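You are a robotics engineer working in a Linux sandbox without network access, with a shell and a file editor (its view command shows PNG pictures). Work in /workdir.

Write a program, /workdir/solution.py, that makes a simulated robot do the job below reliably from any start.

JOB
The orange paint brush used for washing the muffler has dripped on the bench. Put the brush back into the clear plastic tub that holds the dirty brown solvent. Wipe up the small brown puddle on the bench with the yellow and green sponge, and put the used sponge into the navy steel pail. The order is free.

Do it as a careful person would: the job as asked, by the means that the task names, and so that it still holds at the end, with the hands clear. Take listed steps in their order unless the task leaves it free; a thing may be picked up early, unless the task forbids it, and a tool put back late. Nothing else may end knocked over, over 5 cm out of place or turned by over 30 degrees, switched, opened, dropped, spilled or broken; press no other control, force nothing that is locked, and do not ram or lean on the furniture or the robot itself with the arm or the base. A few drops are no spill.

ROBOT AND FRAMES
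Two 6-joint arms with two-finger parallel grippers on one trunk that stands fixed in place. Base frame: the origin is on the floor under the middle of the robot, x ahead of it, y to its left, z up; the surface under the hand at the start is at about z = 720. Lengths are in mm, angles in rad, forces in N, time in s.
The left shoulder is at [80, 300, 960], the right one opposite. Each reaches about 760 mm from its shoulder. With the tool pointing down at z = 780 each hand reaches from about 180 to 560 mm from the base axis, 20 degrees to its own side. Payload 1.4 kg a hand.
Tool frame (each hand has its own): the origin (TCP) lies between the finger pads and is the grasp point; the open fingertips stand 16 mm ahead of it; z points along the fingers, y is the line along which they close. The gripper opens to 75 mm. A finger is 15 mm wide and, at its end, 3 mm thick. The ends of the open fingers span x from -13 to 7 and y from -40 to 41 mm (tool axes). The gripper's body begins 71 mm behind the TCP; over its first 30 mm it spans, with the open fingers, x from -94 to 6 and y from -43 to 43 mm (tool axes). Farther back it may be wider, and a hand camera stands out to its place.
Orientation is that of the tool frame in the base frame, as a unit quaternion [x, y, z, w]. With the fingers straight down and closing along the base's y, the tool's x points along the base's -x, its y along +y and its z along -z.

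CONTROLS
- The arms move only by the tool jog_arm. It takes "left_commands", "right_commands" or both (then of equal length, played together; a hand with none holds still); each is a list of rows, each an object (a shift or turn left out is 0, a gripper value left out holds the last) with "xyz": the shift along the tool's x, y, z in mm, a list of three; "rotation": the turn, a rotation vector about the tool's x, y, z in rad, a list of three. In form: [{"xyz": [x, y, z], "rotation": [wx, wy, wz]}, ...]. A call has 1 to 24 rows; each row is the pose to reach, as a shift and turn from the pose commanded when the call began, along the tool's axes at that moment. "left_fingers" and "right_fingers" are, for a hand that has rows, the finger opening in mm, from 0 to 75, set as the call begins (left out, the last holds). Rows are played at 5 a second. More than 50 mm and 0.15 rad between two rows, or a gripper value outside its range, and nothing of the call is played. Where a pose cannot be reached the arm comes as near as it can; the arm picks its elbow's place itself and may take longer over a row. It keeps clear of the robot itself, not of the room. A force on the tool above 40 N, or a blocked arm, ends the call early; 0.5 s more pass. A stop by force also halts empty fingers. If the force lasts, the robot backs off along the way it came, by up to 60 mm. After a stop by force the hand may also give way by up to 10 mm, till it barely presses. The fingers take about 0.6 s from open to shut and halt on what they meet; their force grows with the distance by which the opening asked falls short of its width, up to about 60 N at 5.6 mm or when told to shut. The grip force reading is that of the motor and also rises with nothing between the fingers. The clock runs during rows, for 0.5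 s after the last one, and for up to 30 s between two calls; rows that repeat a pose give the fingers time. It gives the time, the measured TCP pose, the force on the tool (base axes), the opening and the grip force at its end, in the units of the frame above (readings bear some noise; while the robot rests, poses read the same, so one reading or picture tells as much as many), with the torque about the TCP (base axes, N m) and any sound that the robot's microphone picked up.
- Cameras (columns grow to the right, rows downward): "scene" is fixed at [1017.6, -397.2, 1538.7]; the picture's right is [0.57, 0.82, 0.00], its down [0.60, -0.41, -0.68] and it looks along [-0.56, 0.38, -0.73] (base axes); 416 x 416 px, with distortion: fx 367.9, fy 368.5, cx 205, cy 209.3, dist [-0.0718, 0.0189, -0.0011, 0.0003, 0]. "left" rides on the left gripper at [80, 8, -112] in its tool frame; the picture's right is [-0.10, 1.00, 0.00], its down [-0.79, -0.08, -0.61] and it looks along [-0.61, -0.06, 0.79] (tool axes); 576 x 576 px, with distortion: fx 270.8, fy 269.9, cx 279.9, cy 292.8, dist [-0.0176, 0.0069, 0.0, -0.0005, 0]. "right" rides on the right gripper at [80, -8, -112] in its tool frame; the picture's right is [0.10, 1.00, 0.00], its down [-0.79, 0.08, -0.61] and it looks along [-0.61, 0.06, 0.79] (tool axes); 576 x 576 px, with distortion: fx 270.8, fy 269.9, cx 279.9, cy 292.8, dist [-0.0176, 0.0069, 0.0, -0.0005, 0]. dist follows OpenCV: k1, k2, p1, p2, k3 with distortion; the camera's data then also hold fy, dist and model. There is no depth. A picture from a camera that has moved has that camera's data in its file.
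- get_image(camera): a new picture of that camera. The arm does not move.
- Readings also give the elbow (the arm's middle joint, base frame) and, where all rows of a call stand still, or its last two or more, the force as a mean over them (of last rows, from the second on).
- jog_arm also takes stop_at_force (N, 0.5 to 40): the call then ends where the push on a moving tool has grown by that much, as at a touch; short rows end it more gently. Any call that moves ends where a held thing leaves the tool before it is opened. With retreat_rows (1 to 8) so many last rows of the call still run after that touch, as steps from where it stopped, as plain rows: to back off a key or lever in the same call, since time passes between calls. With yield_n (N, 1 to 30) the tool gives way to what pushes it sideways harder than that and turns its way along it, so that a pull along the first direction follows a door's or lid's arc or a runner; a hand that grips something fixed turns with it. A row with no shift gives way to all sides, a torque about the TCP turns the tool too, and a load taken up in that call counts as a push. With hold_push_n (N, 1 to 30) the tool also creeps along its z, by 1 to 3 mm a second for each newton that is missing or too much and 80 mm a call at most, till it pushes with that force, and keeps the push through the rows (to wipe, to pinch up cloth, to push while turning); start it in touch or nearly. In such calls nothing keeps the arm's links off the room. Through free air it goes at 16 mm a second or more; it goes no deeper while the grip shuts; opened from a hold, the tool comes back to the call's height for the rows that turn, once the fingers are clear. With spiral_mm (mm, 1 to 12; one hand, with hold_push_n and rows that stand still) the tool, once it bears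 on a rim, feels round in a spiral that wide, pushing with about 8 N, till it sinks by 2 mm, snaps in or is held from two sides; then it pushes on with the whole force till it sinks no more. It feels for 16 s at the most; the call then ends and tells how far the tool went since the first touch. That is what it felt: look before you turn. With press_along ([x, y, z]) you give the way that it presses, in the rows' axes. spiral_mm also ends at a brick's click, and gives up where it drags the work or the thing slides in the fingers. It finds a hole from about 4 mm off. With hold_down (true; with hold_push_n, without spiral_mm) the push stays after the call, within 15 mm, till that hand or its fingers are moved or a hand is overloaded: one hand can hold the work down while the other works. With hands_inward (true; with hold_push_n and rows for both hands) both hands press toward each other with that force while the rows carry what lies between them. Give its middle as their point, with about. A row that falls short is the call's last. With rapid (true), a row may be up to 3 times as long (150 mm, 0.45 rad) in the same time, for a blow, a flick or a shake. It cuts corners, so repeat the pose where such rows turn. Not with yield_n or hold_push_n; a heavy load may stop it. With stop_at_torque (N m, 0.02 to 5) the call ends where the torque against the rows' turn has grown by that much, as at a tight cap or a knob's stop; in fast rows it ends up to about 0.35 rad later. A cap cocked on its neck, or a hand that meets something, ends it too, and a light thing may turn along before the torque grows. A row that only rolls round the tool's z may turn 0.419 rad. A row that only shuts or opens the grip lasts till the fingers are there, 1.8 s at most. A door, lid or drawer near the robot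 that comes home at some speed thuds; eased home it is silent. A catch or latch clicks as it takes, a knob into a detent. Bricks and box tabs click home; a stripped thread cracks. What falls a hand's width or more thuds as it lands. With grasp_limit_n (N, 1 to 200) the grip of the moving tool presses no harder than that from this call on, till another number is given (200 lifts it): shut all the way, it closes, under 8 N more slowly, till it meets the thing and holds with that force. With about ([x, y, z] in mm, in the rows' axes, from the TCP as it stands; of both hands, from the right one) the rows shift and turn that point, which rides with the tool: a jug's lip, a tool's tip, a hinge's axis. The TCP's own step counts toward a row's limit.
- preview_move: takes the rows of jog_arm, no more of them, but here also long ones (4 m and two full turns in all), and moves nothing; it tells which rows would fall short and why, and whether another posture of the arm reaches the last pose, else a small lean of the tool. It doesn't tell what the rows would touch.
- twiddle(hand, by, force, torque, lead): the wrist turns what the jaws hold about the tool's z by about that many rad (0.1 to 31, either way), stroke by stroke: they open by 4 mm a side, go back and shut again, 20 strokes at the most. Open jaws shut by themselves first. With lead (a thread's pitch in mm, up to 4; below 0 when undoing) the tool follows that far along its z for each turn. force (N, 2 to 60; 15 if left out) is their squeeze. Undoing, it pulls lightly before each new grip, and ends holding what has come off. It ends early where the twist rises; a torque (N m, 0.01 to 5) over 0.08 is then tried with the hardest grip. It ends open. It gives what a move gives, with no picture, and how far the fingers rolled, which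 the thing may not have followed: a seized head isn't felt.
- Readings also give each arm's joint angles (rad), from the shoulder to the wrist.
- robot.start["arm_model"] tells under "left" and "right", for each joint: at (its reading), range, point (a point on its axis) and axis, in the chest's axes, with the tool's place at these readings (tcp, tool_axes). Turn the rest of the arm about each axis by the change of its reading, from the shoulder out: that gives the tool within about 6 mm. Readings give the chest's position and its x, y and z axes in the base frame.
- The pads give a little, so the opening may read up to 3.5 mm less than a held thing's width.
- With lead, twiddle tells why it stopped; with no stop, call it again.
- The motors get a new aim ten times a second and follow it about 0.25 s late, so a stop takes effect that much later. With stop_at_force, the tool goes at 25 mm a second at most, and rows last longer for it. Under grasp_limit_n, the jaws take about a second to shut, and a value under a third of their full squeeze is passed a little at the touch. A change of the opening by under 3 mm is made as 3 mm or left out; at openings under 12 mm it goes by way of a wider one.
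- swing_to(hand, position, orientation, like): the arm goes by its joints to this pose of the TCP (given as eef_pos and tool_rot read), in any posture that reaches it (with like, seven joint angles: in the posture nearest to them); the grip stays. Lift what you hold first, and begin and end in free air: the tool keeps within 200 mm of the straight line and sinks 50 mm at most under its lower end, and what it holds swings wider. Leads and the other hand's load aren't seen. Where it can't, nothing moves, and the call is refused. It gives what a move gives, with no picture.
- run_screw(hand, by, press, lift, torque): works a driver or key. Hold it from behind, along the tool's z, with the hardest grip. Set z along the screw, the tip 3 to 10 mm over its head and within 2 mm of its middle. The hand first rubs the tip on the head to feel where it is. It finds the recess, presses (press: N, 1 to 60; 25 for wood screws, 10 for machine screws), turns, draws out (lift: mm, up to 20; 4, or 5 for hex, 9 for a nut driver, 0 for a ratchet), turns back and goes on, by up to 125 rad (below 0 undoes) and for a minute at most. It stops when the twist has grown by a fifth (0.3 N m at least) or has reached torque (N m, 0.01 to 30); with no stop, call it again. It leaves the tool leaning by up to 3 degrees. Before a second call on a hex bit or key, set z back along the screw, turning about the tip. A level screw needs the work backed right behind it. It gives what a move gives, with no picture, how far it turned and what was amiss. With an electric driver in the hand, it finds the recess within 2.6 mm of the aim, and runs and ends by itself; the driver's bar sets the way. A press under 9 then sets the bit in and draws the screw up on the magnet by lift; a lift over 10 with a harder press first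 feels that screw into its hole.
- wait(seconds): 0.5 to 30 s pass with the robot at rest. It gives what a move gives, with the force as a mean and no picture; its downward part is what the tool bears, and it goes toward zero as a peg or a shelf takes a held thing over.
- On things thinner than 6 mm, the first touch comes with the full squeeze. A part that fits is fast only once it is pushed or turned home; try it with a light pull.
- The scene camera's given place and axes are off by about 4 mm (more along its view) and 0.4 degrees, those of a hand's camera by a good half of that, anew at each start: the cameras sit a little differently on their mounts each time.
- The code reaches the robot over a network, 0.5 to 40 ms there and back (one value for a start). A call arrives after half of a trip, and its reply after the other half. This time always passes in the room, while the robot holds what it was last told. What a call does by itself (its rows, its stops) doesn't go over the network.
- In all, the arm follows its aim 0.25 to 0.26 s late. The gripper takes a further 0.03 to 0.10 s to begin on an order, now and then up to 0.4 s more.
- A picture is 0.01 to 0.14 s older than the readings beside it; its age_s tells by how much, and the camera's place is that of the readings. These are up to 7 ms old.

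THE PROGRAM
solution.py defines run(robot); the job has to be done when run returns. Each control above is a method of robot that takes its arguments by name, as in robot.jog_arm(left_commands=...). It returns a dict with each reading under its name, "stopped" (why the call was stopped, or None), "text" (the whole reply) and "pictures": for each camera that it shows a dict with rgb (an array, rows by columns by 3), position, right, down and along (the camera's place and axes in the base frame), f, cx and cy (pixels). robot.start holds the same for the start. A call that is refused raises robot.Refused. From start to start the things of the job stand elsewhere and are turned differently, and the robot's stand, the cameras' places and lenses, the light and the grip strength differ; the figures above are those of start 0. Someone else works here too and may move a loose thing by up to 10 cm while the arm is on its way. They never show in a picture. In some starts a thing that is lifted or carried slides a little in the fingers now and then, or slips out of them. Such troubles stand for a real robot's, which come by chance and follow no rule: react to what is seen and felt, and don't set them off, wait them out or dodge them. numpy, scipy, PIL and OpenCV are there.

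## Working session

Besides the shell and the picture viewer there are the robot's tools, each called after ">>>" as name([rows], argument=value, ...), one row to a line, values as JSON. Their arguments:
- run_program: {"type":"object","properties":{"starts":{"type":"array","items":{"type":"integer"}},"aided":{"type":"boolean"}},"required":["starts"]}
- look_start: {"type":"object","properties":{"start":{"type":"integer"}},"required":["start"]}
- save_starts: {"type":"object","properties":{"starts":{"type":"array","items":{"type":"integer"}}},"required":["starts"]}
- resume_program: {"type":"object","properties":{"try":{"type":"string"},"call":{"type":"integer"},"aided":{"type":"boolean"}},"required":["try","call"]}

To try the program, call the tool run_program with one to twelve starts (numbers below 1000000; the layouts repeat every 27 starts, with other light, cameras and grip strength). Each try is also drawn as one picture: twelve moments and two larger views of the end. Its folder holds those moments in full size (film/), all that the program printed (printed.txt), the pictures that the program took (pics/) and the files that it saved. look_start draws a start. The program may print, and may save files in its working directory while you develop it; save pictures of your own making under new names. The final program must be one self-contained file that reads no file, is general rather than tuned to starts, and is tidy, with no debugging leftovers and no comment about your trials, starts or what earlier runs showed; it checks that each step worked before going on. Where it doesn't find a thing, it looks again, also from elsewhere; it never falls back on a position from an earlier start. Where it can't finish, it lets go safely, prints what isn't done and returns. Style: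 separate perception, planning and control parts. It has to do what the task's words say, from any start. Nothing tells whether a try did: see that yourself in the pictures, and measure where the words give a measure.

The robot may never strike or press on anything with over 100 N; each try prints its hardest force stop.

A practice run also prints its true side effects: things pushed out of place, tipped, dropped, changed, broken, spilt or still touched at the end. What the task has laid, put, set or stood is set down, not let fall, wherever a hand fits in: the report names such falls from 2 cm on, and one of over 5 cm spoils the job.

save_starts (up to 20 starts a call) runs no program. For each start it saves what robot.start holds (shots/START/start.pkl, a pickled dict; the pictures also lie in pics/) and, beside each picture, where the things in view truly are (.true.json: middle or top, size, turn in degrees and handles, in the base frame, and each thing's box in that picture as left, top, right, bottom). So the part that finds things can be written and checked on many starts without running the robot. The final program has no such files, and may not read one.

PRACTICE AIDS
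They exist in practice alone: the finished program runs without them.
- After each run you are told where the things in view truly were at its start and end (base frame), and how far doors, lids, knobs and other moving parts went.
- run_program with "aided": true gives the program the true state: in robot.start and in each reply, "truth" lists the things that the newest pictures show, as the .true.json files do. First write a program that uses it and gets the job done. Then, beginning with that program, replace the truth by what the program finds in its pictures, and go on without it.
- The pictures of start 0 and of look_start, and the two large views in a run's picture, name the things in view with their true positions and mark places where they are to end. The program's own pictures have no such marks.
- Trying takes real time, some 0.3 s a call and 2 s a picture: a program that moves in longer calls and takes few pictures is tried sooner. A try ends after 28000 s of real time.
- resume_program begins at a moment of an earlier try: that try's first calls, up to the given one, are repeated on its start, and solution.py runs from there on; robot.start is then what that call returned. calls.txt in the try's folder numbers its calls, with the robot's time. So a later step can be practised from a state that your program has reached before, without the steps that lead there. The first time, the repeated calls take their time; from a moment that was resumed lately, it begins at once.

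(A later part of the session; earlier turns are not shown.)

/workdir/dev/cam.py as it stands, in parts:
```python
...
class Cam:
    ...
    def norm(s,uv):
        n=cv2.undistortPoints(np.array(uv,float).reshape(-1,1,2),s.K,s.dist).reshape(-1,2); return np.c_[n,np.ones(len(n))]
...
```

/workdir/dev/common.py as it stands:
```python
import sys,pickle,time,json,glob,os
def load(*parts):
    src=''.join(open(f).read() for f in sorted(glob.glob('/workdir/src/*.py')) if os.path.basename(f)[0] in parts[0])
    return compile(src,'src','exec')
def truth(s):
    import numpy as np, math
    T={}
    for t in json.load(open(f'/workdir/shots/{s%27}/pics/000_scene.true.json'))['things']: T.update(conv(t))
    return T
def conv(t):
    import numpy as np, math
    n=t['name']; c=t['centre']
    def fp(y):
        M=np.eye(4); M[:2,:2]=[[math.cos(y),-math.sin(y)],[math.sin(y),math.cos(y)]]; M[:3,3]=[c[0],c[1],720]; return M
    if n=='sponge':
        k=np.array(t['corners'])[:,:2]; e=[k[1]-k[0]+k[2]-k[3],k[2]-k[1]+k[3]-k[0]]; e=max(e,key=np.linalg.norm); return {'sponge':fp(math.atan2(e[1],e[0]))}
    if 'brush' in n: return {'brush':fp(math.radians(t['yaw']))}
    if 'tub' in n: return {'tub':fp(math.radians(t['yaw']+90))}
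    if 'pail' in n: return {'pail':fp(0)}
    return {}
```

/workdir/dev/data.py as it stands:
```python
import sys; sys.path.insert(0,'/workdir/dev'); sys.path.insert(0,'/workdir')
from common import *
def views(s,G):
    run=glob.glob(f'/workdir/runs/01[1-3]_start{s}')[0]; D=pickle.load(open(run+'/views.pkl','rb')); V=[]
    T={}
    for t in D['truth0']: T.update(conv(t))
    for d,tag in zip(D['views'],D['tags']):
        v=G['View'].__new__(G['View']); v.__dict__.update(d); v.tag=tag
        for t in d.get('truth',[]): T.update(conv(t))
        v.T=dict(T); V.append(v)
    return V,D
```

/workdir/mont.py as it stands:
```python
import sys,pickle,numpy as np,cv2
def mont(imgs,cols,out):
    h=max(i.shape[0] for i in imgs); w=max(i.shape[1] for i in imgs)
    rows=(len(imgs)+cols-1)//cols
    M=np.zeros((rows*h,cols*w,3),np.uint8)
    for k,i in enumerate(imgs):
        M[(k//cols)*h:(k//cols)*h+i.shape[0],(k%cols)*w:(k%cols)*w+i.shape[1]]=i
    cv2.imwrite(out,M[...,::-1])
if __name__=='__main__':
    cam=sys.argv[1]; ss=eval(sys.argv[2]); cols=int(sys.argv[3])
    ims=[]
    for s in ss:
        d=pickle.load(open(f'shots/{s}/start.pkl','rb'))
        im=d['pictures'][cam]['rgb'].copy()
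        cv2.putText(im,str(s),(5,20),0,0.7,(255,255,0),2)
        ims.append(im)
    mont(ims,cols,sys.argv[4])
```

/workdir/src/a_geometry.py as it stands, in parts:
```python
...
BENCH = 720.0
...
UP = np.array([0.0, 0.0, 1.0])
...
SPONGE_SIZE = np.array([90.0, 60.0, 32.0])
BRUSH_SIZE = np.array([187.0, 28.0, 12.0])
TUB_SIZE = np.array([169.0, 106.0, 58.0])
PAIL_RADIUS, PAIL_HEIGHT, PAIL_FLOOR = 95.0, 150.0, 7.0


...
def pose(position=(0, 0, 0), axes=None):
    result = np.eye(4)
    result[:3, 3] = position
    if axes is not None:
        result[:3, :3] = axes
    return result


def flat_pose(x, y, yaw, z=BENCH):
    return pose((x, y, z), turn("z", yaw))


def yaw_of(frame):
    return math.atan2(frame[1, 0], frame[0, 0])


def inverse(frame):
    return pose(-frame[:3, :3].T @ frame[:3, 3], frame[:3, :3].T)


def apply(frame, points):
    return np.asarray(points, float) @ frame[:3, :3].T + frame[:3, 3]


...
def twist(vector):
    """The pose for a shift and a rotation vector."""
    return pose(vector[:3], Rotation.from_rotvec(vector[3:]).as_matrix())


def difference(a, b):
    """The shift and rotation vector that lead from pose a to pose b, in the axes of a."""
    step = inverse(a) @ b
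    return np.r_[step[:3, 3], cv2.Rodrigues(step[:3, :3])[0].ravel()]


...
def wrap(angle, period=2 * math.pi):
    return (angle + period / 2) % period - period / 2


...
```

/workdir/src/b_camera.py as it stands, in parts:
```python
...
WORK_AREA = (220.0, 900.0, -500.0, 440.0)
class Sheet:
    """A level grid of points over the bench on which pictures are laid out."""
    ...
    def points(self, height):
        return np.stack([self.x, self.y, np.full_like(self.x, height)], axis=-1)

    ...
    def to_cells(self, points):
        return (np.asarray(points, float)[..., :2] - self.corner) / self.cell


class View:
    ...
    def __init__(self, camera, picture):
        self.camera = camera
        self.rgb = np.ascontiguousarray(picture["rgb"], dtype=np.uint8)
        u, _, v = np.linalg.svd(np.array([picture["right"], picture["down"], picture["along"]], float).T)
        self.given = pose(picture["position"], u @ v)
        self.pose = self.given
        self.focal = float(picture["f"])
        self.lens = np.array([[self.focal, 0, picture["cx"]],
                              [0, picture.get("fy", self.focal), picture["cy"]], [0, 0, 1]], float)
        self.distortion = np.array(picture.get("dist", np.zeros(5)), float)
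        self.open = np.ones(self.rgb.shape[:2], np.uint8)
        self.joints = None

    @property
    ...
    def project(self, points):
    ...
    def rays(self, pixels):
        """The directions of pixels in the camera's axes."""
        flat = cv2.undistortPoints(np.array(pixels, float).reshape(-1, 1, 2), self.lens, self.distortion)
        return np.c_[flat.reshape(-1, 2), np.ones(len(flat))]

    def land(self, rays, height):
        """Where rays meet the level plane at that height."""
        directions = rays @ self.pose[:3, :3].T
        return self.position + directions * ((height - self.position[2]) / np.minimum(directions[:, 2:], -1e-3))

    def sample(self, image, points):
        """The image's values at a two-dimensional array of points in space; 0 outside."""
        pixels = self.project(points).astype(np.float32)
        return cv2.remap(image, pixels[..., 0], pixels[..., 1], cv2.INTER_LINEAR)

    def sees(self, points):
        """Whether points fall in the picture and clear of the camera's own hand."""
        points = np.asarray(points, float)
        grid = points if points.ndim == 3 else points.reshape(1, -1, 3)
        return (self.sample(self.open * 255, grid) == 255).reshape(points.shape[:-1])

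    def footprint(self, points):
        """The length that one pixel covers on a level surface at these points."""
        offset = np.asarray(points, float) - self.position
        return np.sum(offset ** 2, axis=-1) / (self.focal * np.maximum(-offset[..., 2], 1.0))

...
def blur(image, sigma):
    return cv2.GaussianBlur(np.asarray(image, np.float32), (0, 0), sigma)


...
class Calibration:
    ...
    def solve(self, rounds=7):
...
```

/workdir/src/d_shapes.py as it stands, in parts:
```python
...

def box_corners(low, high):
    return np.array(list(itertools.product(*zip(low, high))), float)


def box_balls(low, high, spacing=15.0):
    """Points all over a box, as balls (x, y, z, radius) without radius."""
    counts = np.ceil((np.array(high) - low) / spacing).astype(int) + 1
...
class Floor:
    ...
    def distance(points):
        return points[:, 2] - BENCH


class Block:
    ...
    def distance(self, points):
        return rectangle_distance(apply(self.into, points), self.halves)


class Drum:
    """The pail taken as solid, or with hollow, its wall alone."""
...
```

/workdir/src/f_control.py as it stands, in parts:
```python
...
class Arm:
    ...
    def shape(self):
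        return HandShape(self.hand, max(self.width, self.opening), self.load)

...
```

>>> resume_program(try="012_start119", call=17, aided=true)

```text
start 119: the program ran to its end; ended at 41 s after 19 calls; force stops 0; side effects: navy pail is still touched; sponge was laid on the spill, not wiped over it; picture: runs/015_start119/film.png
truly, at the start (base frame, mm): orange paint brush middle [338.0, -131.0, 726.0], turned 66.0 degrees; clear plastic tub middle [414.0, 176.0, 749.0], turned 113.0 degrees; sponge middle [587.0, 83.0, 736.0]; navy steel pail middle [534.0, -155.0, 795.0], turned -108.0 degrees; chrome heat shield middle [675.0, 235.0, 728.0], turned -76.0 degrees; exhaust paint lid middle [675.0, 105.0, 722.0], turned -90.0 degrees; steel parts tray middle [810.0, 245.0, 734.0], turned -88.0 degrees
truly, at the end (base frame, mm): orange paint brush middle [338.0, -131.0, 726.0], turned 66.0 degrees; clear plastic tub middle [414.0, 176.0, 749.0], turned 113.0 degrees; sponge middle [587.0, 83.0, 736.0]; navy steel pail middle [494.0, -94.0, 795.0], turned -107.0 degrees; chrome heat shield middle [675.0, 235.0, 728.0], turned -76.0 degrees; exhaust paint lid middle [675.0, 105.0, 722.0], turned -90.0 degrees; steel parts tray middle [810.0, 245.0, 734.0], turned -88.0 degrees; copper exhaust gasket middle [750.0, 50.0, 722.0], turned -90.0 degrees
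0 27.2 [387. -57. 928.] [ 534. -155.] [3.0, 2.6, -0.1]
w 27.2 [387. -57. 928.] [ 534. -155.] [3.0, 2.6, -0.1]
1 32.0 [382. -67. 910.] [ 500. -104.] [4.7, 2.6, 1.7]
2 33.1 [376. -77. 893.] [493. -93.] [4.5, 3.1, 0.1]
3 34.3 [372. -84. 886.] [493. -93.] [2.3, 2.6, 5.7]
4 35.5 [369. -90. 884.] [493. -93.] [1.7, 5.0, 13.3]
5 36.6 [366. -95. 882.] [493. -93.] [-2.6, 3.2, 19.7]
6 37.8 [ 363. -100.  878.] [494. -94.] [-6.3, 2.8, 26.9]
w 37.8 [ 363. -100.  878.] [494. -94.] [-6.3, 2.8, 26.9]
```

```bash
cd /workdir && cat > dev/col.py <<'EOF'
import sys; sys.path.insert(0,'/workdir/dev'); from data import *; exec(load('abd'))
np.set_printoptions(precision=2,suppress=True,linewidth=200)
from collections import defaultdict
S=defaultdict(list)
def feats(v):
    lg=np.log(blur(v.rgb,0.7)+6)
    P=Sheet((370,800,-350,270),8).points(BENCH); m=v.sees(P)
    med=np.median(v.sample(lg,P)[m],axis=0) if m.sum()>50 else np.median(lg.reshape(-1,3),axis=0)
    d=lg-med
    return np.dstack([d[...,0]-d[...,1],d[...,2]-d[...,1],d.mean(2)]),med
for s in range(108,135):
    V,D=views(s,globals())
    for v in V:
        F,med=feats(v); T=v.T; k='S' if v.camera=='scene' else 'H'
        S['med'+k].append(np.exp(med))
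        def samp(n,pts):
            pts=np.array(pts,float)
            if not v.sees(pts).all(): return
            # occluded by pail?
            if n not in('pail','rim'):
                t=np.linspace(0,1,60)[:,None]; L=pts.mean(0)*(1-t)+v.position*t
                if Drum(T['pail']).distance(L).min()<25: return
            S[n+k].append(np.median(v.sample(F,pts[None])[0],axis=0))
        samp('handle',apply(T['brush'],[(x,0,11) for x in (-60,-50,-40)]))
        samp('ferrule',apply(T['brush'],[(x,0,11) for x in (35,40,45)]))
        samp('bristle',apply(T['brush'],[(x,0,9) for x in (70,75,80)]))
        samp('green',apply(T['sponge'],[(x,0,32) for x in (-10,0,10)]))
        c=apply(inverse(T['sponge']),v.position)
        if abs(c[0])>150 and k=='H': samp('yellow',apply(T['sponge'],[(45*np.sign(c[0]),y,12) for y in (-10,0,10)]))
        samp('solvent',apply(T['tub'],[(x,0,12) for x in (-20,0,20)]))
        d=v.position-T['pail'][:3,3]; d[2]=0; d/=np.linalg.norm(d)
        samp('pail',[T['pail'][:3,3]+d*92+UP*z for z in (30,50,120,130)])
        sh=[t for t in D['truth0'] if 'shield' in t['name']]
        if sh:
            c=sh[0]['centre']; samp('puddle',[(c[0]-252+x,c[1]-203+y,720) for x in (-15,0,15) for y in (-15,0,15)])
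for n in sorted(S):
    A=np.array(S[n]); print(n,len(A),'  '.join(str(np.percentile(A[:,i],[2,10,50,90,98])) for i in range(3)))
EOF
OMP_NUM_THREADS=1 python3 dev/col.py
```

```text
bristleH 164 [0.03 0.04 0.06 0.08 0.09]  [-0.13 -0.1  -0.08 -0.05 -0.04]  [0.6  0.79 1.01 1.17 1.27]
bristleS 45 [0.02 0.04 0.06 0.07 0.08]  [-0.09 -0.09 -0.07 -0.06  0.03]  [0.35 0.67 0.94 1.09 1.14]
ferruleH 162 [-0.07 -0.05 -0.02  0.    0.02]  [0.   0.02 0.05 0.07 0.09]  [0.42 0.59 0.87 1.08 1.24]
ferruleS 48 [-0.02 -0.02  0.    0.02  0.06]  [0.01 0.01 0.04 0.05 0.06]  [0.52 0.6  0.91 1.09 1.12]
greenH 145 [-0.44 -0.43 -0.36 -0.24 -0.2 ]  [-0.3  -0.28 -0.23 -0.14 -0.1 ]  [-0.09  0.09  0.31  0.46  0.53]
greenS 52 [-0.5  -0.49 -0.44 -0.37 -0.36]  [-0.33 -0.32 -0.29 -0.24 -0.23]  [-0.05  0.1   0.2   0.33  0.4 ]
handleH 158 [0.26 0.48 0.64 0.71 0.74]  [-0.68 -0.63 -0.45 -0.26 -0.08]  [-0.15  0.31  0.73  0.92  1.06]
handleS 46 [0.22 0.52 0.59 0.64 0.67]  [-0.5  -0.44 -0.35 -0.29 -0.1 ]  [0.18 0.5  0.69 0.9  0.93]
medH 324 [44.98 50.05 58.99 67.93 74.78]  [48.36 53.78 62.16 71.65 78.12]  [43.12 49.75 58.69 67.85 72.65]
medS 54 [52.93 54.36 61.32 69.04 74.4 ]  [54.88 57.41 65.15 76.41 79.36]  [50.49 53.47 61.17 74.34 76.15]
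pailH 100 [-0.07 -0.06 -0.01  0.02  0.1 ]  [0.29 0.44 0.51 0.56 0.58]  [-1.54 -1.45 -1.13 -0.87 -0.71]
pailS 54 [-0.15 -0.12 -0.07  0.01  0.04]  [-0.02  0.12  0.32  0.48  0.55]  [-1.64 -1.57 -1.2  -0.64 -0.36]
puddleH 219 [-0.05 -0.03  0.03  0.05  0.06]  [-0.18 -0.17 -0.14 -0.11 -0.09]  [-0.46 -0.39 -0.23 -0.1  -0.03]
puddleS 51 [0.01 0.02 0.04 0.05 0.06]  [-0.17 -0.17 -0.15 -0.13  0.05]  [-0.41 -0.39 -0.32 -0.16  1.29]
solventH 154 [0.07 0.12 0.19 0.22 0.25]  [-0.33 -0.31 -0.26 -0.22 -0.17]  [-0.79 -0.72 -0.6  -0.44 -0.3 ]
solventS 54 [-0.01  0.05  0.2   0.23  0.25]  [-0.36 -0.33 -0.26 -0.08  0.04]  [-0.83 -0.78 -0.63  0.03  1.3 ]
yellowH 97 [-0.41 -0.1   0.15  0.17  0.19]  [-0.66 -0.63 -0.6  -0.41 -0.21]  [-0.25  0.02  0.47  0.66  0.86]
```

```bash
cd /workdir && cat > dev/meas.py <<'EOF'
import sys; sys.path.insert(0,'/workdir/dev'); from data import *; exec(load('abd'))
from mont import mont
B=[];Tb=[]
for s in (108,111,115,116,117,121,126,127):
    V,D=views(s,globals())
    v=[v for v in V if v.tag=='homeR'][0]; sh=Sheet((-110,110,-25,25),0.28)
    im=v.sample(v.rgb,apply(v.T['brush'],sh.points(8)))
    for x in range(-100,101,20): im[:8,int((x+110)/.28)]=255
    B.append(im)
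for s in (108,115,116,126):
    V,D=views(s,globals())
    for tag,z in (('homeL',14),('tub',14),('l0',14),('tub',57)):
        v=[v for v in V if v.tag==tag][0]; sh=Sheet((-100,100,-65,65),0.5)
        im=v.sample(v.rgb,apply(v.T['tub'],sh.points(z))); im=(255*(im/255.)**.7).astype(np.uint8)
        c=sh.to_cells(np.array([[1,1],[1,-1],[-1,-1],[-1,1]])*((75,43) if z<50 else (84.5,53))); cv2.polylines(im,[c.round().astype(np.int32)],True,(255,0,255),1)
        Tb.append(im)
mont(B,2,'v/b.png'); mont(Tb,4,'v/c.png')
a=cv2.imread('v/b.png');b=cv2.imread('v/c.png'); a=cv2.copyMakeBorder(a,0,0,0,b.shape[1]-a.shape[1],0); cv2.imwrite('v/a.png',np.vstack([a,b]))
EOF
OMP_NUM_THREADS=1 python3 dev/meas.py
```

```text
(no output)
```

View /workdir/v/a.png

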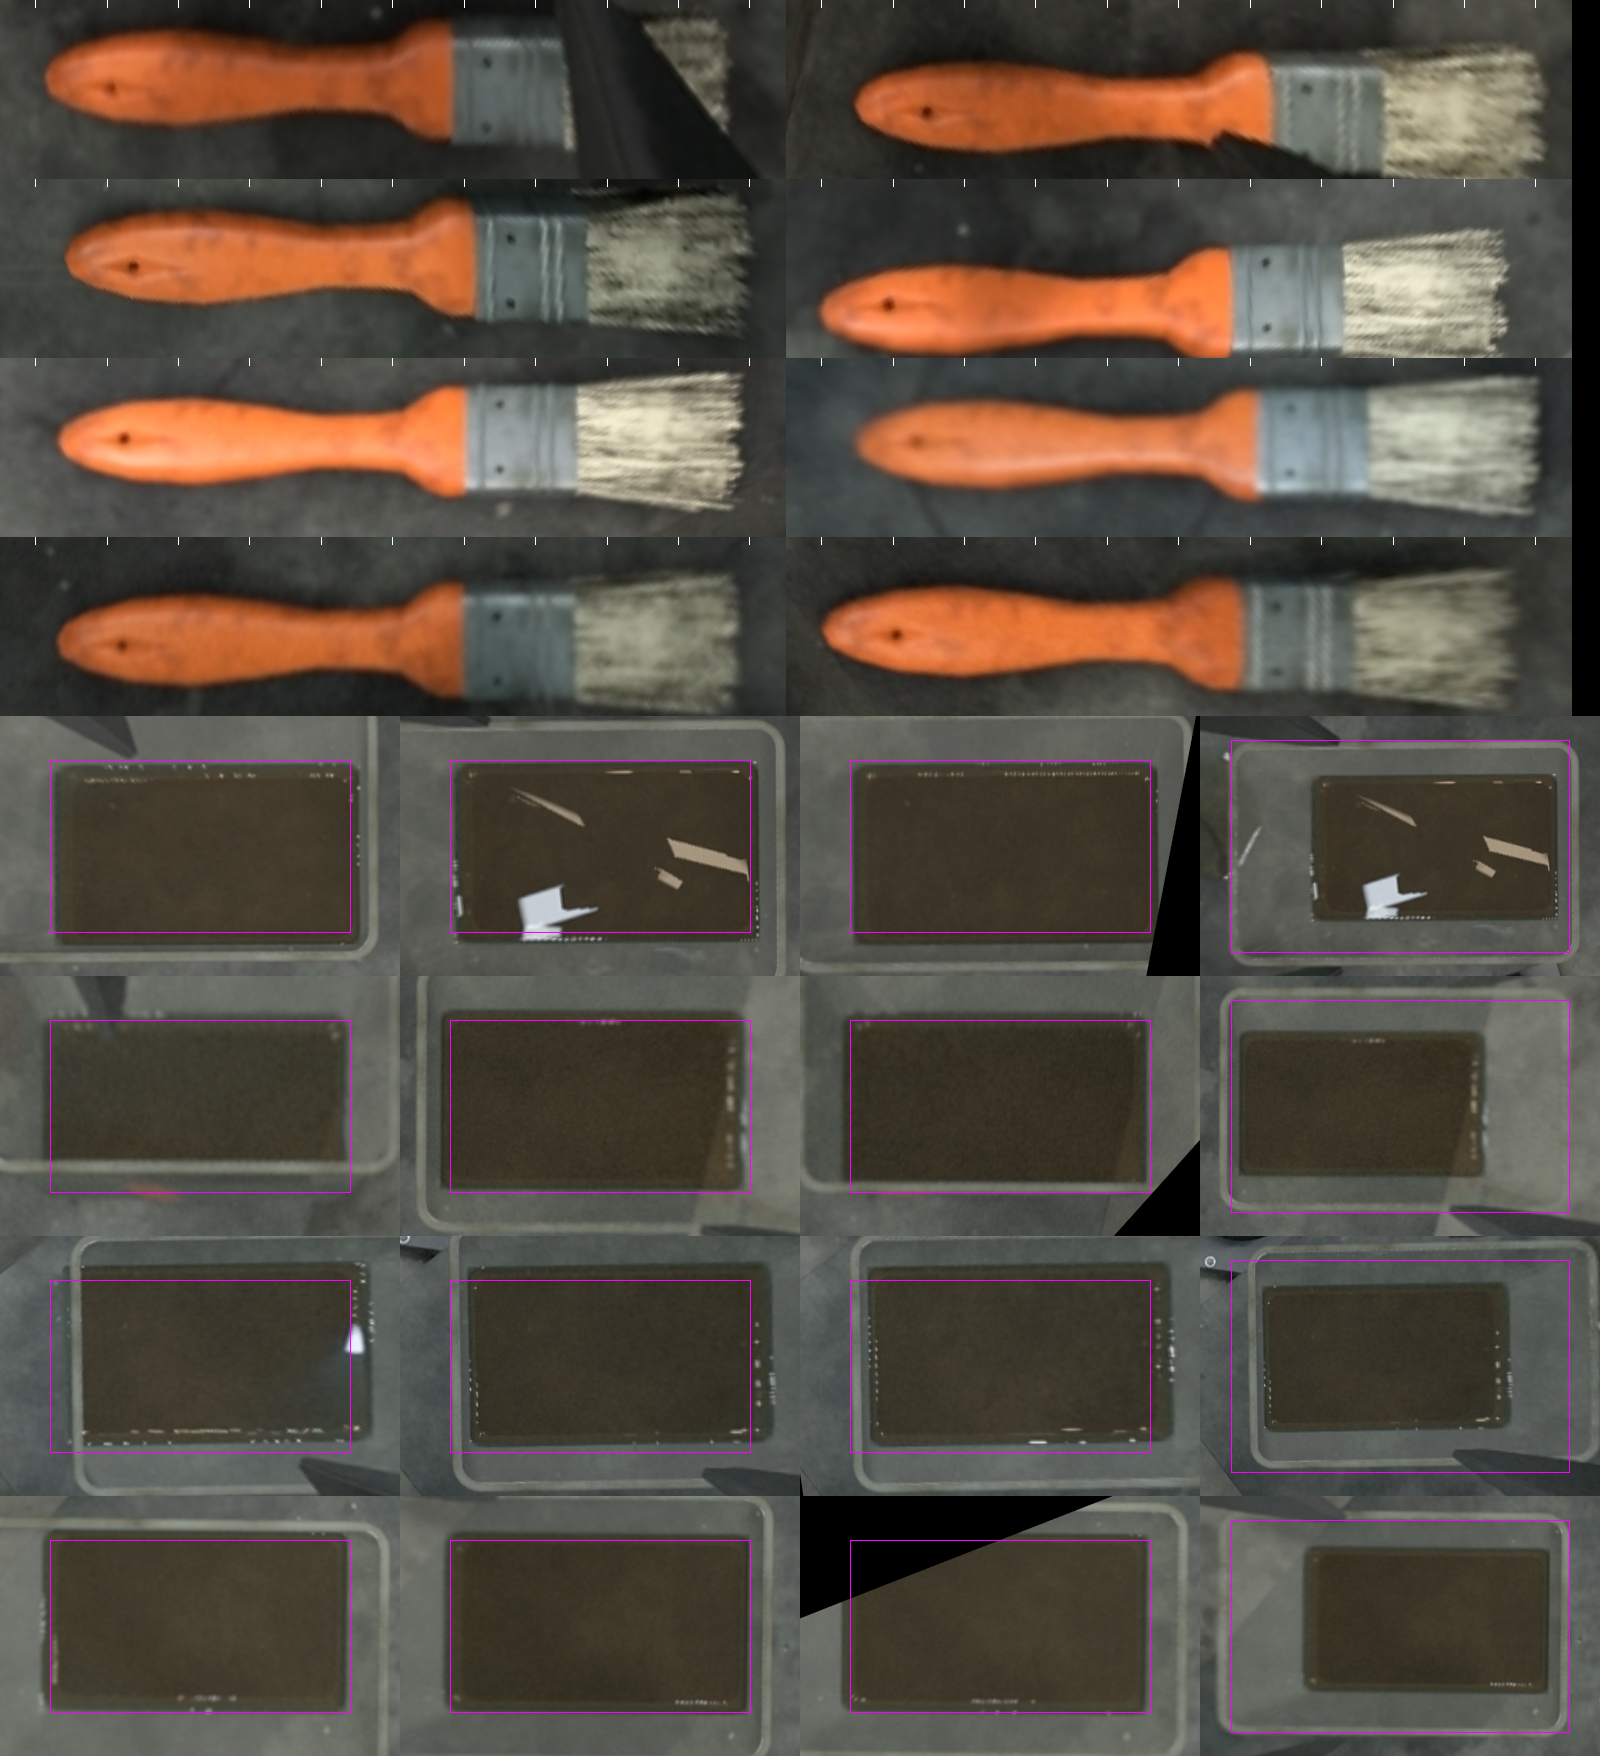

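```bash
cd /workdir && cat > src/c_things.py <<'EOF'
# ======================================================================================
# Perception: finding the things by their colours and outlines
# ======================================================================================

class Colours:
    """How much redder, bluer and lighter than the bench each pixel is, on a log scale."""

    def __init__(self, view):
        levels = np.log(blur(view.rgb, 0.7) + 6.0)
        middle = Sheet((370.0, 800.0, -350.0, 270.0), 8.0).points(BENCH)
        seen = view.sees(middle)
        bench = view.sample(levels, middle)[seen] if seen.sum() > 200 else levels[view.open > 0]
        plain = np.median(bench - bench[:, 1:2], axis=0)
        near_plain = np.abs(bench - bench[:, 1:2] - plain).sum(axis=1) < 0.15
        levels = levels - np.median(bench[near_plain] if near_plain.any() else bench, axis=0)
        self.red, self.blue = levels[..., 0] - levels[..., 1], levels[..., 2] - levels[..., 1]
        self.light = levels.mean(axis=2)


def filled(mask, gap):
    """The mask with narrow gaps and all holes closed."""
    mask = cv2.morphologyEx(mask.astype(np.uint8), cv2.MORPH_CLOSE, np.ones((gap, gap), np.uint8))
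    outlines = cv2.findContours(mask, cv2.RETR_EXTERNAL, cv2.CHAIN_APPROX_SIMPLE)[0]
    return cv2.drawContours(np.zeros_like(mask), [line for line in outlines if cv2.contourArea(line) > 12], -1, 1, -1)


def hull_outline(corners, eye, count=72):
    """Points along the outline that a convex body shows to an eye."""
    along = corners.mean(axis=0) - eye
    across = np.linalg.svd(along[None])[2][1:]
    flat = (corners - eye) @ across.T / np.maximum((corners - eye) @ along, 1.0)[:, None]
    order = cv2.convexHull((flat * 1e5).astype(np.float32), returnPoints=False).ravel()
    order = np.r_[order, order[0]]
    run = np.r_[0, np.cumsum(np.linalg.norm(np.diff(flat[order], axis=0), axis=1))]
    spots = np.linspace(0, run[-1], count, endpoint=False)
    return np.array([np.interp(spots, run, corners[order, axis]) for axis in range(3)]).T


def rounded_box(length, width, low, high, corner):
    x, y = length / 2, width / 2
    ring = [(sx * a, sy * b) for sx in (1, -1) for sy in (1, -1) for a, b in ((x, y - corner), (x - corner, y))]
    return np.array([(a, b, z) for a, b in ring for z in (low, high)])


class Convex:
    """A thing whose outline is the hull of its corners. Its frame's origin rests at the height rest."""

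    name, size, corners, rest, turns = "", None, None, BENCH, (0.0, math.pi / 2)

    def outline(self, eye):
        return hull_outline(self.corners, eye)

    def support(self, view, frame):
        return 1.0


class Sponge(Convex):
    name = "sponge"

    def __init__(self, order=(0, 1, 2)):
        self.size = SPONGE_SIZE[list(order)]
        self.rest = BENCH + self.size[2] / 2
        self.corners = rounded_box(*self.size[:2], -self.size[2] / 2, self.size[2] / 2, 3.0)

    @staticmethod
    def paint(colours):
        green = (colours.red < -0.13) & (colours.blue < -0.08)
        yellow = (colours.red < 0.3) & (colours.blue < -0.3) & (colours.light > -0.2)
        return filled(green | yellow, 3)


class Tub(Convex):
    """The clear tub shows by the solvent in it."""

    name, size = "tub", TUB_SIZE
    corners = rounded_box(147.0, 85.0, 3.0, SOLVENT_LEVEL, 3.0)

    @staticmethod
    def paint(colours):
        brown = blur(1.5 * colours.red - 2.0 * colours.blue - 0.6 * colours.light, 0.8) > 0.6
        return filled(brown & (colours.blue < -0.08) & (colours.red < 0.42) & (colours.red > -0.05)
                      & (colours.light < -0.1), 5)


class Pail(Convex):
    name, size, turns = "pail", np.array([2 * PAIL_RADIUS, 2 * PAIL_RADIUS, PAIL_HEIGHT]), (0.0,)
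    corners = np.array([(radius * math.cos(angle), radius * math.sin(angle), z)
                        for radius, z in ((PAIL_RADIUS - 3.0, 1.0), (PAIL_RADIUS, PAIL_HEIGHT - 2.0))
                        for angle in np.linspace(0, 2 * math.pi, 36, endpoint=False)])

    @staticmethod
    def paint(colours):
        red, blue = blur(colours.red, 1.0), blur(colours.blue, 1.0)
        navy = (blue > 0.17) & (np.abs(red) < 0.2) & (colours.light < -0.35)
        navy = cv2.morphologyEx((navy | (colours.light < -1.25) & (blue > 0.03)).astype(np.uint8),
                                cv2.MORPH_OPEN, np.ones((3, 3), np.uint8))
        rim = (colours.blue < -0.15) & (colours.red > 0.0) & (colours.red < 0.35)
        return filled(navy | rim & cv2.dilate(navy, np.ones((15, 15), np.uint8)), 7)


class Brush:
    """The brush shows by its orange handle. Its x axis points to the bristles."""

    name, size, rest, turns = "brush", BRUSH_SIZE, BENCH + BRUSH_SIZE[2] / 2, (0.0, math.pi)
    STATIONS = np.linspace(-92.0, 18.0, 28)
    HALF_WIDTHS = np.interp(STATIONS, (-94, -86, -72, -58, -40, -20, -5, 2, 10, 18),
                            (2.5, 7.5, 11.0, 11.5, 10.0, 7.3, 7.0, 9.0, 13.5, 14.5))
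    corners = box_corners((-94, -11, -4), (20, 11, 4))

    @staticmethod
    def paint(colours):
        return filled((colours.red > 0.3) & (colours.blue < -0.12) & (colours.light > 0.0), 3)

    def outline(self, eye):
        normal = np.array([-eye[2], eye[1]])
        halves = np.c_[self.HALF_WIDTHS, np.minimum(self.HALF_WIDTHS, 5.5)]
        edge = halves ** 2 * normal / np.linalg.norm(halves * normal, axis=1)[:, None]
        ends = [(x, share * width, 0.0) for x, width in ((-94.0, 1.5), (20.5, 8.0)) for share in np.linspace(-1, 1, 6)]
        return np.vstack([np.c_[self.STATIONS, edge], np.c_[self.STATIONS, -edge], ends])

    @staticmethod
    def support(view, frame):
        """The pale ferrule and bristles must lie at the handle's broad end."""
        head = apply(frame, [(x, y, 3.0) for x in range(28, 70, 6) for y in (-6, 0, 6)])
        seen = view.sees(head)
        pale = view.sample(view.colours.light, head[None])[0] > 0.15
        return 0.6 + 0.4 * (np.sum(pale & seen) + 0.7) / (np.sum(seen) + 1.0)


MODELS = {"pail": [Pail()], "tub": [Tub()], "brush": [Brush()],
          "sponge": [Sponge(), Sponge((0, 2, 1)), Sponge((1, 2, 0))]}
ON_BENCH = np.array([60.0, 60.0, 0.01, 1e-4, 1e-4, 1.0])
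ANYHOW = np.array([60.0, 60.0, 30.0, 0.05, 0.3, 1.0])


class Sighting:
    """Where a thing was seen: agree is the share of its visible outline that fits, seen the share in view."""

    def __init__(self, model, frame, agree=1.0, seen=1.0, error=3.0):
        self.model, self.frame, self.agree, self.seen, self.error = model, frame, agree, seen, error

    @property
    def place(self):
        return self.frame[:3, 3]

    @property
    def size(self):
        return self.model.size

    @property
    def merit(self):
        return self.agree * self.seen ** 0.3

    @property
    def sound(self):
        return self.agree > 0.66 and self.seen > 0.45 and self.error < 9.0

    def apart(self, other):
        """The greatest distance by which the two sightings differ."""
        period = math.pi if self.model.name in ("tub", "sponge") else 2 * math.pi
        turned = abs(wrap(yaw_of(self.frame) - yaw_of(other.frame), period)) if len(self.model.turns) > 1 else 0.0
        return float(np.linalg.norm(self.place - other.place) + turned * self.size[0] / 2)


def painted(view, model):
    """The model's colour mask in a view, and each pixel's signed distance from the mask's edge."""
    if view.colours is None:
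        view.colours = Colours(view)
    if model.name not in view.masks:
        mask = model.paint(view.colours)
        outside, inside = (cv2.distanceTransform(part, cv2.DIST_L2, 5) for part in (1 - mask, mask))
        view.masks[model.name] = mask, blur(np.minimum(np.where(mask, 0.5 - inside, outside - 0.5), 200.0), 0.8)
    return view.masks[model.name]


def behind_pail(eye, points, pail):
    """Whether the pail's wall stands between the eye and the points."""
    if pail is None:
        return np.zeros(len(points), bool)
    rise = np.clip((BENCH + PAIL_HEIGHT - points[:, 2:]) / np.maximum(eye[2] - points[:, 2:], 1.0), 0, 1)
    start, way = points[:, :2] - pail.place[:2], (eye - points)[:, :2] * rise
    share = np.clip(-np.sum(start * way, axis=1) / (np.sum(way * way, axis=1) + 1e-6), 0, 1)
    nearest = np.linalg.norm(start + way * share[:, None], axis=1)
    within = np.maximum(np.linalg.norm(start, axis=1), np.linalg.norm(start + way, axis=1)) < PAIL_RADIUS - 8.0
    return (nearest < PAIL_RADIUS + 5.0) & ~within


def fit_outline(model, views, start, spread, pail=None):
    """Moves the model from start, as far as spread allows, till its outline lies on its colour's edge."""
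    frame = start
    nudges = np.diag([1.0, 1.0, 1.0, 0.01, 0.01, 0.01])
    for tolerance in (25.0, 20.0, 15.0, 10.0, 7.0, 5.0, 3.5, 2.5, 2.0, 2.0):
        normal, gradient = np.diag(spread ** -2.0), difference(start, frame) * spread ** -2.0
        frames = [frame] + [frame @ twist(nudge) for nudge in nudges]
        fits, shares = [], []
        for view in views:
            local = model.outline(apply(inverse(frame), view.position))
            points = np.array([apply(each, local) for each in frames])
            seen = view.sees(points[0]) & ~behind_pail(view.position, points[0], pail)
            if seen.sum() < 8:
                continue
            pixel = np.linalg.norm(points[0, seen] - view.position, axis=1) / view.focal
            gaps = view.sample(painted(view, model)[1], points[:, seen]) * pixel
            slopes = (gaps[1:] - gaps[0]).T / nudges.diagonal()
            weight = 1 / ((1.5 + 2.5 * pixel) ** 2 * (1 + (gaps[0] / (tolerance + 0.5 * pixel)) ** 2) ** 2)
            normal = normal + slopes.T @ (slopes * weight[:, None])
            gradient = gradient + slopes.T @ (gaps[0] * weight)
            allowed = 1.5 + 1.2 * pixel + 0.012 * model.size[1]
            fits.append(np.mean(1 / (1 + (gaps[0] / allowed) ** 4)) * model.support(view, frame))
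            shares.append(seen.mean())
        if not fits:
            return None
        step = -np.linalg.solve(normal, gradient)
        frame = frame @ twist(step / max(1.0, np.linalg.norm(step[:3]) / 25.0, np.linalg.norm(step[3:]) / 0.35))
        if tolerance == 5.0 and max(fits) < 0.25:
            return None
    error = math.sqrt(np.trace(np.linalg.inv(normal)[:3, :3])) + 0.8 * min(
        float(view.footprint(frame[:3, 3])) for view in views)
    return Sighting(model, frame, float(np.average(fits, weights=shares)), max(shares), error)


def guesses(model, view, lift=0.0):
    """First poses for the model: one for each patch of its colour and each way that it may be turned."""
    count, labels, facts, _ = cv2.connectedComponentsWithStats(painted(view, model)[0] * view.open)
    middle = model.corners.mean(axis=0)
    patches = []
    for label in np.argsort(-facts[1:, cv2.CC_STAT_AREA])[:10] + 1:
        pixels = np.argwhere(labels == label)[:, ::-1]
        points = view.land(view.rays(pixels[::len(pixels) // 300 + 1]), model.rest + middle[2] + lift)[:, :2]
        centre = np.median(points, axis=0)
        if not (WORK_AREA[0] - 50 < centre[0] < WORK_AREA[1] and WORK_AREA[2] - 50 < centre[1] < WORK_AREA[3]):
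            continue
        centre = points[np.linalg.norm(points - centre, axis=1) < 250.0].mean(axis=0)
        expected = view.project(model.corners - middle + np.r_[centre, model.rest + middle[2] + lift])
        share = len(pixels) / (cv2.contourArea(cv2.convexHull(expected.astype(np.float32))) + 1.0)
        if 0.2 < share < 3.0:
            _, sides, angle = cv2.minAreaRect(points.astype(np.float32))
            patches.append((centre, math.radians(angle) + (math.pi / 2 if sides[0] < sides[1] else 0.0)))
    return [flat_pose(*centre, yaw + extra, model.rest + lift) @ pose((-middle[0], 0, 0))
            for centre, yaw in patches[:3] for extra in model.turns]


def best_sighting(sightings):
    return max((each for each in sightings if each is not None and each.sound), key=lambda each: each.merit, default=None)


def find_on_bench(name, view, last=None, pail=None):
    """The thing as it rests on the bench in this view, or None."""
    found = None
    for model in MODELS[name]:
        starts = guesses(model, view)
        if last is not None:
            starts.append(flat_pose(*last.place[:2], yaw_of(last.frame), model.rest))
        best = best_sighting(fit_outline(model, [view], start, ON_BENCH, pail) for start in starts)
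        if best is not None and (found is None or best.agree > found.agree + 0.1):
            found = best
        if found is not None and found.agree > 0.85:
            break
    return found


EOF
python3 - <<'EOF'
import re
p='/workdir/src/a_geometry.py'; s=open(p).read()
s=s.replace("TUB_SIZE = np.array([169.0, 106.0, 58.0])\n","TUB_SIZE = np.array([169.0, 106.0, 58.0])\nSOLVENT_LEVEL = 14.0\n")
s+='''
def box_corners(low, high):
    return np.array(list(itertools.product(*zip(low, high))), float)


'''
open(p,'w').write(s)
p='/workdir/src/d_shapes.py'; s=open(p).read()
s=s.replace('''def box_corners(low, high):
    return np.array(list(itertools.product(*zip(low, high))), float)


''','')
open(p,'w').write(s)
p='/workdir/src/b_camera.py'; s=open(p).read()
s=s.replace("        self.joints = None\n","        self.joints, self.colours, self.masks = None, None, {}\n")
open(p,'w').write(s)
p='/workdir/dev/data.py'; s=open(p).read()
s=s.replace("v.tag=tag","v.tag=tag; v.colours=None; v.masks={}")
open(p,'w').write(s)
EOF
cat > dev/tdet.py <<'EOF'
import sys; sys.path.insert(0,'/workdir/dev'); from data import *; exec(load('abcd'))
from collections import defaultdict
np.set_printoptions(precision=1,suppress=True,linewidth=200)
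R=defaultdict(list); t0=time.time(); n=0
names=sys.argv[2].split(',') if len(sys.argv)>2 else list(MODELS)
for s in eval(sys.argv[1]):
    V,D=views(s,globals())
    for name in names:
        F=[]
        for v in V:
            pail=None if name=='pail' else Sighting(MODELS['pail'][0],v.T['pail'])
            f=find_on_bench(name,v,None,pail); n+=1
            if f is not None:
                per=np.pi if name in('tub','sponge') else 2*np.pi
                F.append((v.tag,f.place[:2]-v.T[name][:2,3],0 if name=='pail' else np.degrees(wrap(yaw_of(f.frame)-yaw_of(v.T[name]),per)),f))
        if not F: print(s,name,'NONE'); continue
        med=np.median([f[1] for f in F],axis=0)
        for tag,d,a,f in F:
            R[name,tag].append(np.r_[np.linalg.norm(d-med),abs(a),f.agree,f.error])
            if np.linalg.norm(d-med)>9 or abs(a)>7 or f.model is not MODELS[name][0]: print('  odd',s,name,tag,d-med,'%.0f agree %.2f seen %.2f err %.1f'%(a,f.agree,f.seen,f.error),MODELS[name].index(f.model))
        R[name,'abs'].append(np.r_[np.linalg.norm(med),0,len(F),0])
for name in names:
    print(name,' | '.join('%s n%d d%.1f/%.1f a%.1f ag%.2f'%(k[1],len(a),np.median(np.array(a)[:,0]),np.max(np.array(a)[:,0]),np.max(np.array(a)[:,1]),np.median(np.array(a)[:,2])) for k,a in R.items() if k[0]==name))
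print('time per',(time.time()-t0)/n)
EOF
export OMP_NUM_THREADS=1; (python3 dev/tdet.py "range(108,135)" pail,tub > /tmp/o1 2>&1 &  python3 dev/tdet.py "range(108,135)" brush,sponge > /tmp/o2 2>&1; wait); tail -40 /tmp/o1; tail -40 /tmp/o2
```

```text
  odd 111 tub scene [212. 128.] 32 agree 0.93 seen 0.46 err 6.0 0
  odd 111 tub homeL [  0.  -13.9] -0 agree 0.84 seen 0.67 err 3.5 0
  odd 111 tub l0 [-12.9  -4.9] 0 agree 0.81 seen 1.00 err 2.4 0
  odd 111 tub tub [-19.6   0. ] 0 agree 0.97 seen 1.00 err 1.8 0
  odd 111 tub scene2 [212.9 127.9] 32 agree 0.92 seen 0.46 err 6.4 0
  odd 112 tub l0 [-14.8 -16.4] 1 agree 0.78 seen 0.88 err 2.7 0
  odd 112 tub tub [-19.   -7.6] 1 agree 0.98 seen 1.00 err 1.7 0
  odd 112 tub r1 [1.7 9. ] 1 agree 0.77 seen 0.50 err 3.3 0
  odd 115 tub homeL [12.8 -4.3] 1 agree 0.72 seen 0.85 err 2.7 0
  odd 115 tub l1 [ 0.5 27.8] 0 agree 0.71 seen 1.00 err 3.5 0
  odd 115 tub r2 [16. 20.] -90 agree 0.74 seen 0.69 err 6.8 0
  odd 117 tub scene [-11.2  -2.8] -0 agree 0.68 seen 1.00 err 5.7 0
  odd 117 tub scene2 [-11.   -3.2] -0 agree 0.67 seen 1.00 err 5.8 0
  odd 120 tub l2 [ 1.6 15.1] -1 agree 0.77 seen 0.79 err 2.5 0
  odd 121 tub l1 [ 0.  16.8] 0 agree 0.81 seen 0.93 err 2.9 0
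  odd 122 tub homeL [14.  -2.3] -1 agree 0.70 seen 0.72 err 3.7 0
  odd 122 tub tub [-16.    3.4] -1 agree 0.98 seen 1.00 err 1.8 0
  odd 123 tub homeL [  7.4 -11.7] 0 agree 0.74 seen 0.83 err 2.9 0
  odd 123 tub l1 [ 7.3 21.4] 0 agree 0.74 seen 0.92 err 3.5 0
  odd 123 tub l2 [ 2.9 18.3] 0 agree 0.71 seen 1.00 err 2.9 0
  odd 123 tub tub [-9.2 -0.4] 0 agree 0.97 seen 1.00 err 1.7 0
  odd 123 tub r2 [23.9 45.6] 0 agree 0.68 seen 0.65 err 5.6 0
  odd 126 tub l2 [15.4 14.6] 1 agree 0.75 seen 0.64 err 2.7 0
  odd 128 tub homeL [ 9.1 -7.9] -1 agree 0.69 seen 0.93 err 2.6 0
  odd 128 tub r2 [16.2 27.7] -2 agree 0.67 seen 1.00 err 3.9 0
  odd 129 tub homeL [18.3 -6.5] 0 agree 0.84 seen 0.62 err 3.4 0
  odd 129 tub l1 [ 3.6 31.5] 0 agree 0.69 seen 0.83 err 3.8 0
  odd 130 tub homeL [12.2 -5.1] 1 agree 0.72 seen 0.86 err 2.6 0
  odd 130 tub l1 [ 1.7 22.7] 1 agree 0.69 seen 1.00 err 3.3 0
  odd 131 tub homeL [  6.4 -15.8] 0 agree 0.79 seen 0.78 err 2.8 0
  odd 131 tub l1 [10.   5.4] 1 agree 0.86 seen 0.93 err 2.7 0
  odd 131 tub l2 [16.8  8.8] 0 agree 0.72 seen 1.00 err 2.9 0
  odd 132 tub sponge [-16.8   9.2] -2 agree 0.95 seen 0.47 err 2.9 0
  odd 133 tub l0 [ -6.7 -17.6] 1 agree 0.74 seen 1.00 err 2.2 0
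  odd 133 tub l1 [ 8.7 21.5] 1 agree 0.70 seen 0.76 err 4.7 0
  odd 133 tub l2 [ 6.7 16.9] 0 agree 0.84 seen 0.71 err 3.8 0
  odd 133 tub tub [-12.1 -16.9] 0 agree 0.96 seen 0.94 err 1.8 0
pail l1 n16 d4.1/8.4 a0.0 ag0.73 | pail n24 d3.5/8.4 a0.0 ag0.78 | abs n27 d8.3/15.9 a0.0 ag3.00 | scene n13 d3.5/5.8 a0.0 ag0.69 | r0 n8 d2.9/6.0 a0.0 ag0.73 | scene2 n12 d2.7/7.7 a0.0 ag0.70 | sponge n1 d1.1/1.1 a0.0 ag0.94 | r1 n11 d3.1/6.5 a0.0 ag0.85 | r2 n6 d3.4/6.2 a0.0 ag0.73 | brush n3 d2.9/4.2 a0.0 ag0.73 | homeR n1 d3.8/3.8 a0.0 ag0.74
tub homeL n21 d3.4/19.4 a1.5 ag0.84 | l0 n26 d1.7/22.1 a2.5 ag0.90 | tub n27 d3.0/25.1 a1.4 ag0.97 | abs n27 d6.2/28.4 a0.0 ag4.00 | l2 n13 d5.2/21.2 a2.4 ag0.75 | scene n12 d4.3/247.7 a31.5 ag0.82 | l1 n11 d22.6/43.7 a1.5 ag0.73 | scene2 n11 d3.6/248.4 a32.2 ag0.81 | r1 n1 d9.1/9.1 a1.3 ag0.77 | r2 n3 d32.1/51.5 a89.8 ag0.68 | sponge n2 d10.7/19.2 a2.0 ag0.93
time per 0.01588601315463031
  odd 108 sponge l2 [15.  15.1] 89 agree 0.93 seen 0.47 err 4.7 0
  odd 110 sponge homeR [-3.8 19.4] 86 agree 0.69 seen 0.49 err 7.1 0
  odd 111 sponge brush [  4.3 -12.7] -1 agree 0.79 seen 0.47 err 5.8 1
  odd 113 sponge homeL [-13.2  -9.1] -1 agree 0.77 seen 0.46 err 8.1 1
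  odd 121 sponge l1 [-14.3  -4.3] -1 agree 0.93 seen 1.00 err 3.5 1
  odd 122 sponge l0 [20.5 10.9] 89 agree 0.79 seen 0.49 err 5.2 0
  odd 122 sponge r2 [-12.2 -28.4] 86 agree 0.72 seen 0.51 err 6.0 2
  odd 123 sponge scene [-7.7  0. ] 8 agree 0.78 seen 1.00 err 6.0 0
  odd 123 sponge scene2 [-8.3 -0. ] 8 agree 0.78 seen 1.00 err 6.0 0
  odd 125 sponge l0 [18.  13.2] 88 agree 0.73 seen 0.54 err 3.9 0
  odd 126 brush sponge [ -0.7 -11.9] -1 agree 0.92 seen 0.79 err 7.5 0
  odd 126 sponge l2 [-14.   -2.4] -0 agree 0.68 seen 0.49 err 5.2 1
  odd 126 sponge tub [-0.1  2.1] -7 agree 0.74 seen 0.47 err 4.5 0
  odd 128 sponge scene [ 0.8 -1.3] 7 agree 0.86 seen 1.00 err 7.5 0
  odd 131 brush sponge [ -6.3 -10. ] 0 agree 0.93 seen 1.00 err 5.8 0
  odd 132 brush l1 [299.4 440.1] -2 agree 0.79 seen 0.57 err 8.4 0
  odd 132 sponge scene [-1.3  2.3] 8 agree 0.78 seen 1.00 err 7.3 0
  odd 132 sponge homeL [  1.3 -21.4] -89 agree 0.79 seen 0.50 err 4.9 0
  odd 132 sponge scene2 [-2.2  1.3] 8 agree 0.80 seen 1.00 err 6.9 0
  odd 133 sponge tub [-15.9   3.3] 90 agree 0.78 seen 0.49 err 2.3 0
  odd 133 sponge brush [ 17.4 -11.3] 2 agree 0.95 seen 0.46 err 5.4 0
  odd 134 sponge homeL [ 7.3 31.4] 89 agree 0.66 seen 0.47 err 5.0 1
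brush scene n25 d3.9/7.8 a1.8 ag0.99 | homeR n23 d1.8/4.0 a1.4 ag0.98 | l2 n26 d3.2/6.6 a1.6 ag0.98 | r0 n23 d1.6/4.0 a1.4 ag0.98 | r1 n25 d1.5/3.8 a1.1 ag0.98 | r2 n24 d0.9/2.1 a1.2 ag0.98 | brush n26 d1.0/5.6 a1.3 ag0.97 | scene2 n25 d4.0/8.3 a2.0 ag0.99 | abs n27 d6.2/14.1 a0.0 ag8.00 | l1 n7 d1.6/532.3 a2.3 ag0.87 | pail n5 d1.7/3.7 a0.9 ag0.97 | l0 n2 d3.1/3.9 a1.0 ag0.91 | tub n2 d6.1/7.8 a1.1 ag0.96 | sponge n2 d11.9/11.9 a0.8 ag0.93 | homeL n1 d3.9/3.9 a2.5 ag0.84
sponge scene n27 d2.3/7.7 a8.0 ag0.91 | homeR n17 d1.2/19.8 a85.5 ag0.97 | l0 n12 d1.8/23.2 a89.2 ag0.88 | l1 n26 d1.3/15.0 a3.9 ag0.88 | l2 n17 d2.8/21.2 a89.1 ag0.95 | sponge n27 d1.7/3.5 a3.4 ag0.85 | tub n12 d2.1/16.2 a89.5 ag0.87 | r1 n25 d1.7/5.0 a4.9 ag0.84 | pail n25 d1.5/4.2 a4.2 ag0.88 | scene2 n27 d2.3/8.6 a8.0 ag0.93 | abs n27 d5.8/15.6 a0.0 ag9.00 | homeL n8 d3.7/32.2 a89.1 ag0.91 | r0 n2 d0.6/1.1 a2.3 ag0.92 | r2 n14 d2.1/30.9 a86.3 ag0.93 | brush n5 d1.8/20.8 a2.9 ag0.95
time per 0.020492262941188912
```

```bash
cd /workdir && cat > dev/vis.py <<'EOF'
import sys; sys.path.insert(0,'/workdir/dev'); from data import *; exec(load('abcd'))
from mont import mont
ims=[]
for item in sys.argv[1:]:
    name,s,tag=item.split(':'); V,D=views(int(s),globals()); v=[v for v in V if v.tag==tag][0]; m=MODELS[name][0]
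    T=v.T[name].copy(); T[2,3]=m.rest
    f=find_on_bench(name,v); mask=painted(v,m)[0]
    px=v.project(apply(T,m.outline(apply(inverse(T),v.position)))); c=np.clip(px.mean(0),0,v.rgb.shape[0]); half=min(np.ptp(px,axis=0).max()*.7+10,250); k=200/half
    M=np.array([[k,0,200-k*c[0]],[0,k,200-k*c[1]]]); im=cv2.warpAffine((255*(v.rgb/255.)**.6).astype(np.uint8),M,(400,400))
    mk=cv2.warpAffine(mask*255,M,(400,400)); cv2.drawContours(im,cv2.findContours((mk>127).astype(np.uint8),cv2.RETR_LIST,1)[0],-1,(0,255,255),1)
    F=T if f is None else f.frame
    for p in v.project(apply(F,m.outline(apply(inverse(F),v.position)))): cv2.circle(im,tuple((M@np.r_[p,1]).round().astype(int)),1,(255,0,255) if f else (255,0,0),-1)
    cv2.putText(im,item+(' %.2f'%f.agree if f else ''),(4,14),0,.5,(255,255,0),1); ims.append(im)
mont(ims,4,'v/a.png')
EOF
OMP_NUM_THREADS=1 python3 dev/vis.py tub:111:l0 tub:115:l1 tub:122:homeL tub:111:scene tub:117:scene tub:131:l2 pail:108:pail pail:112:pail pail:116:r1 pail:108:scene pail:121:scene sponge:115:sponge
```

```text
(no output)
```

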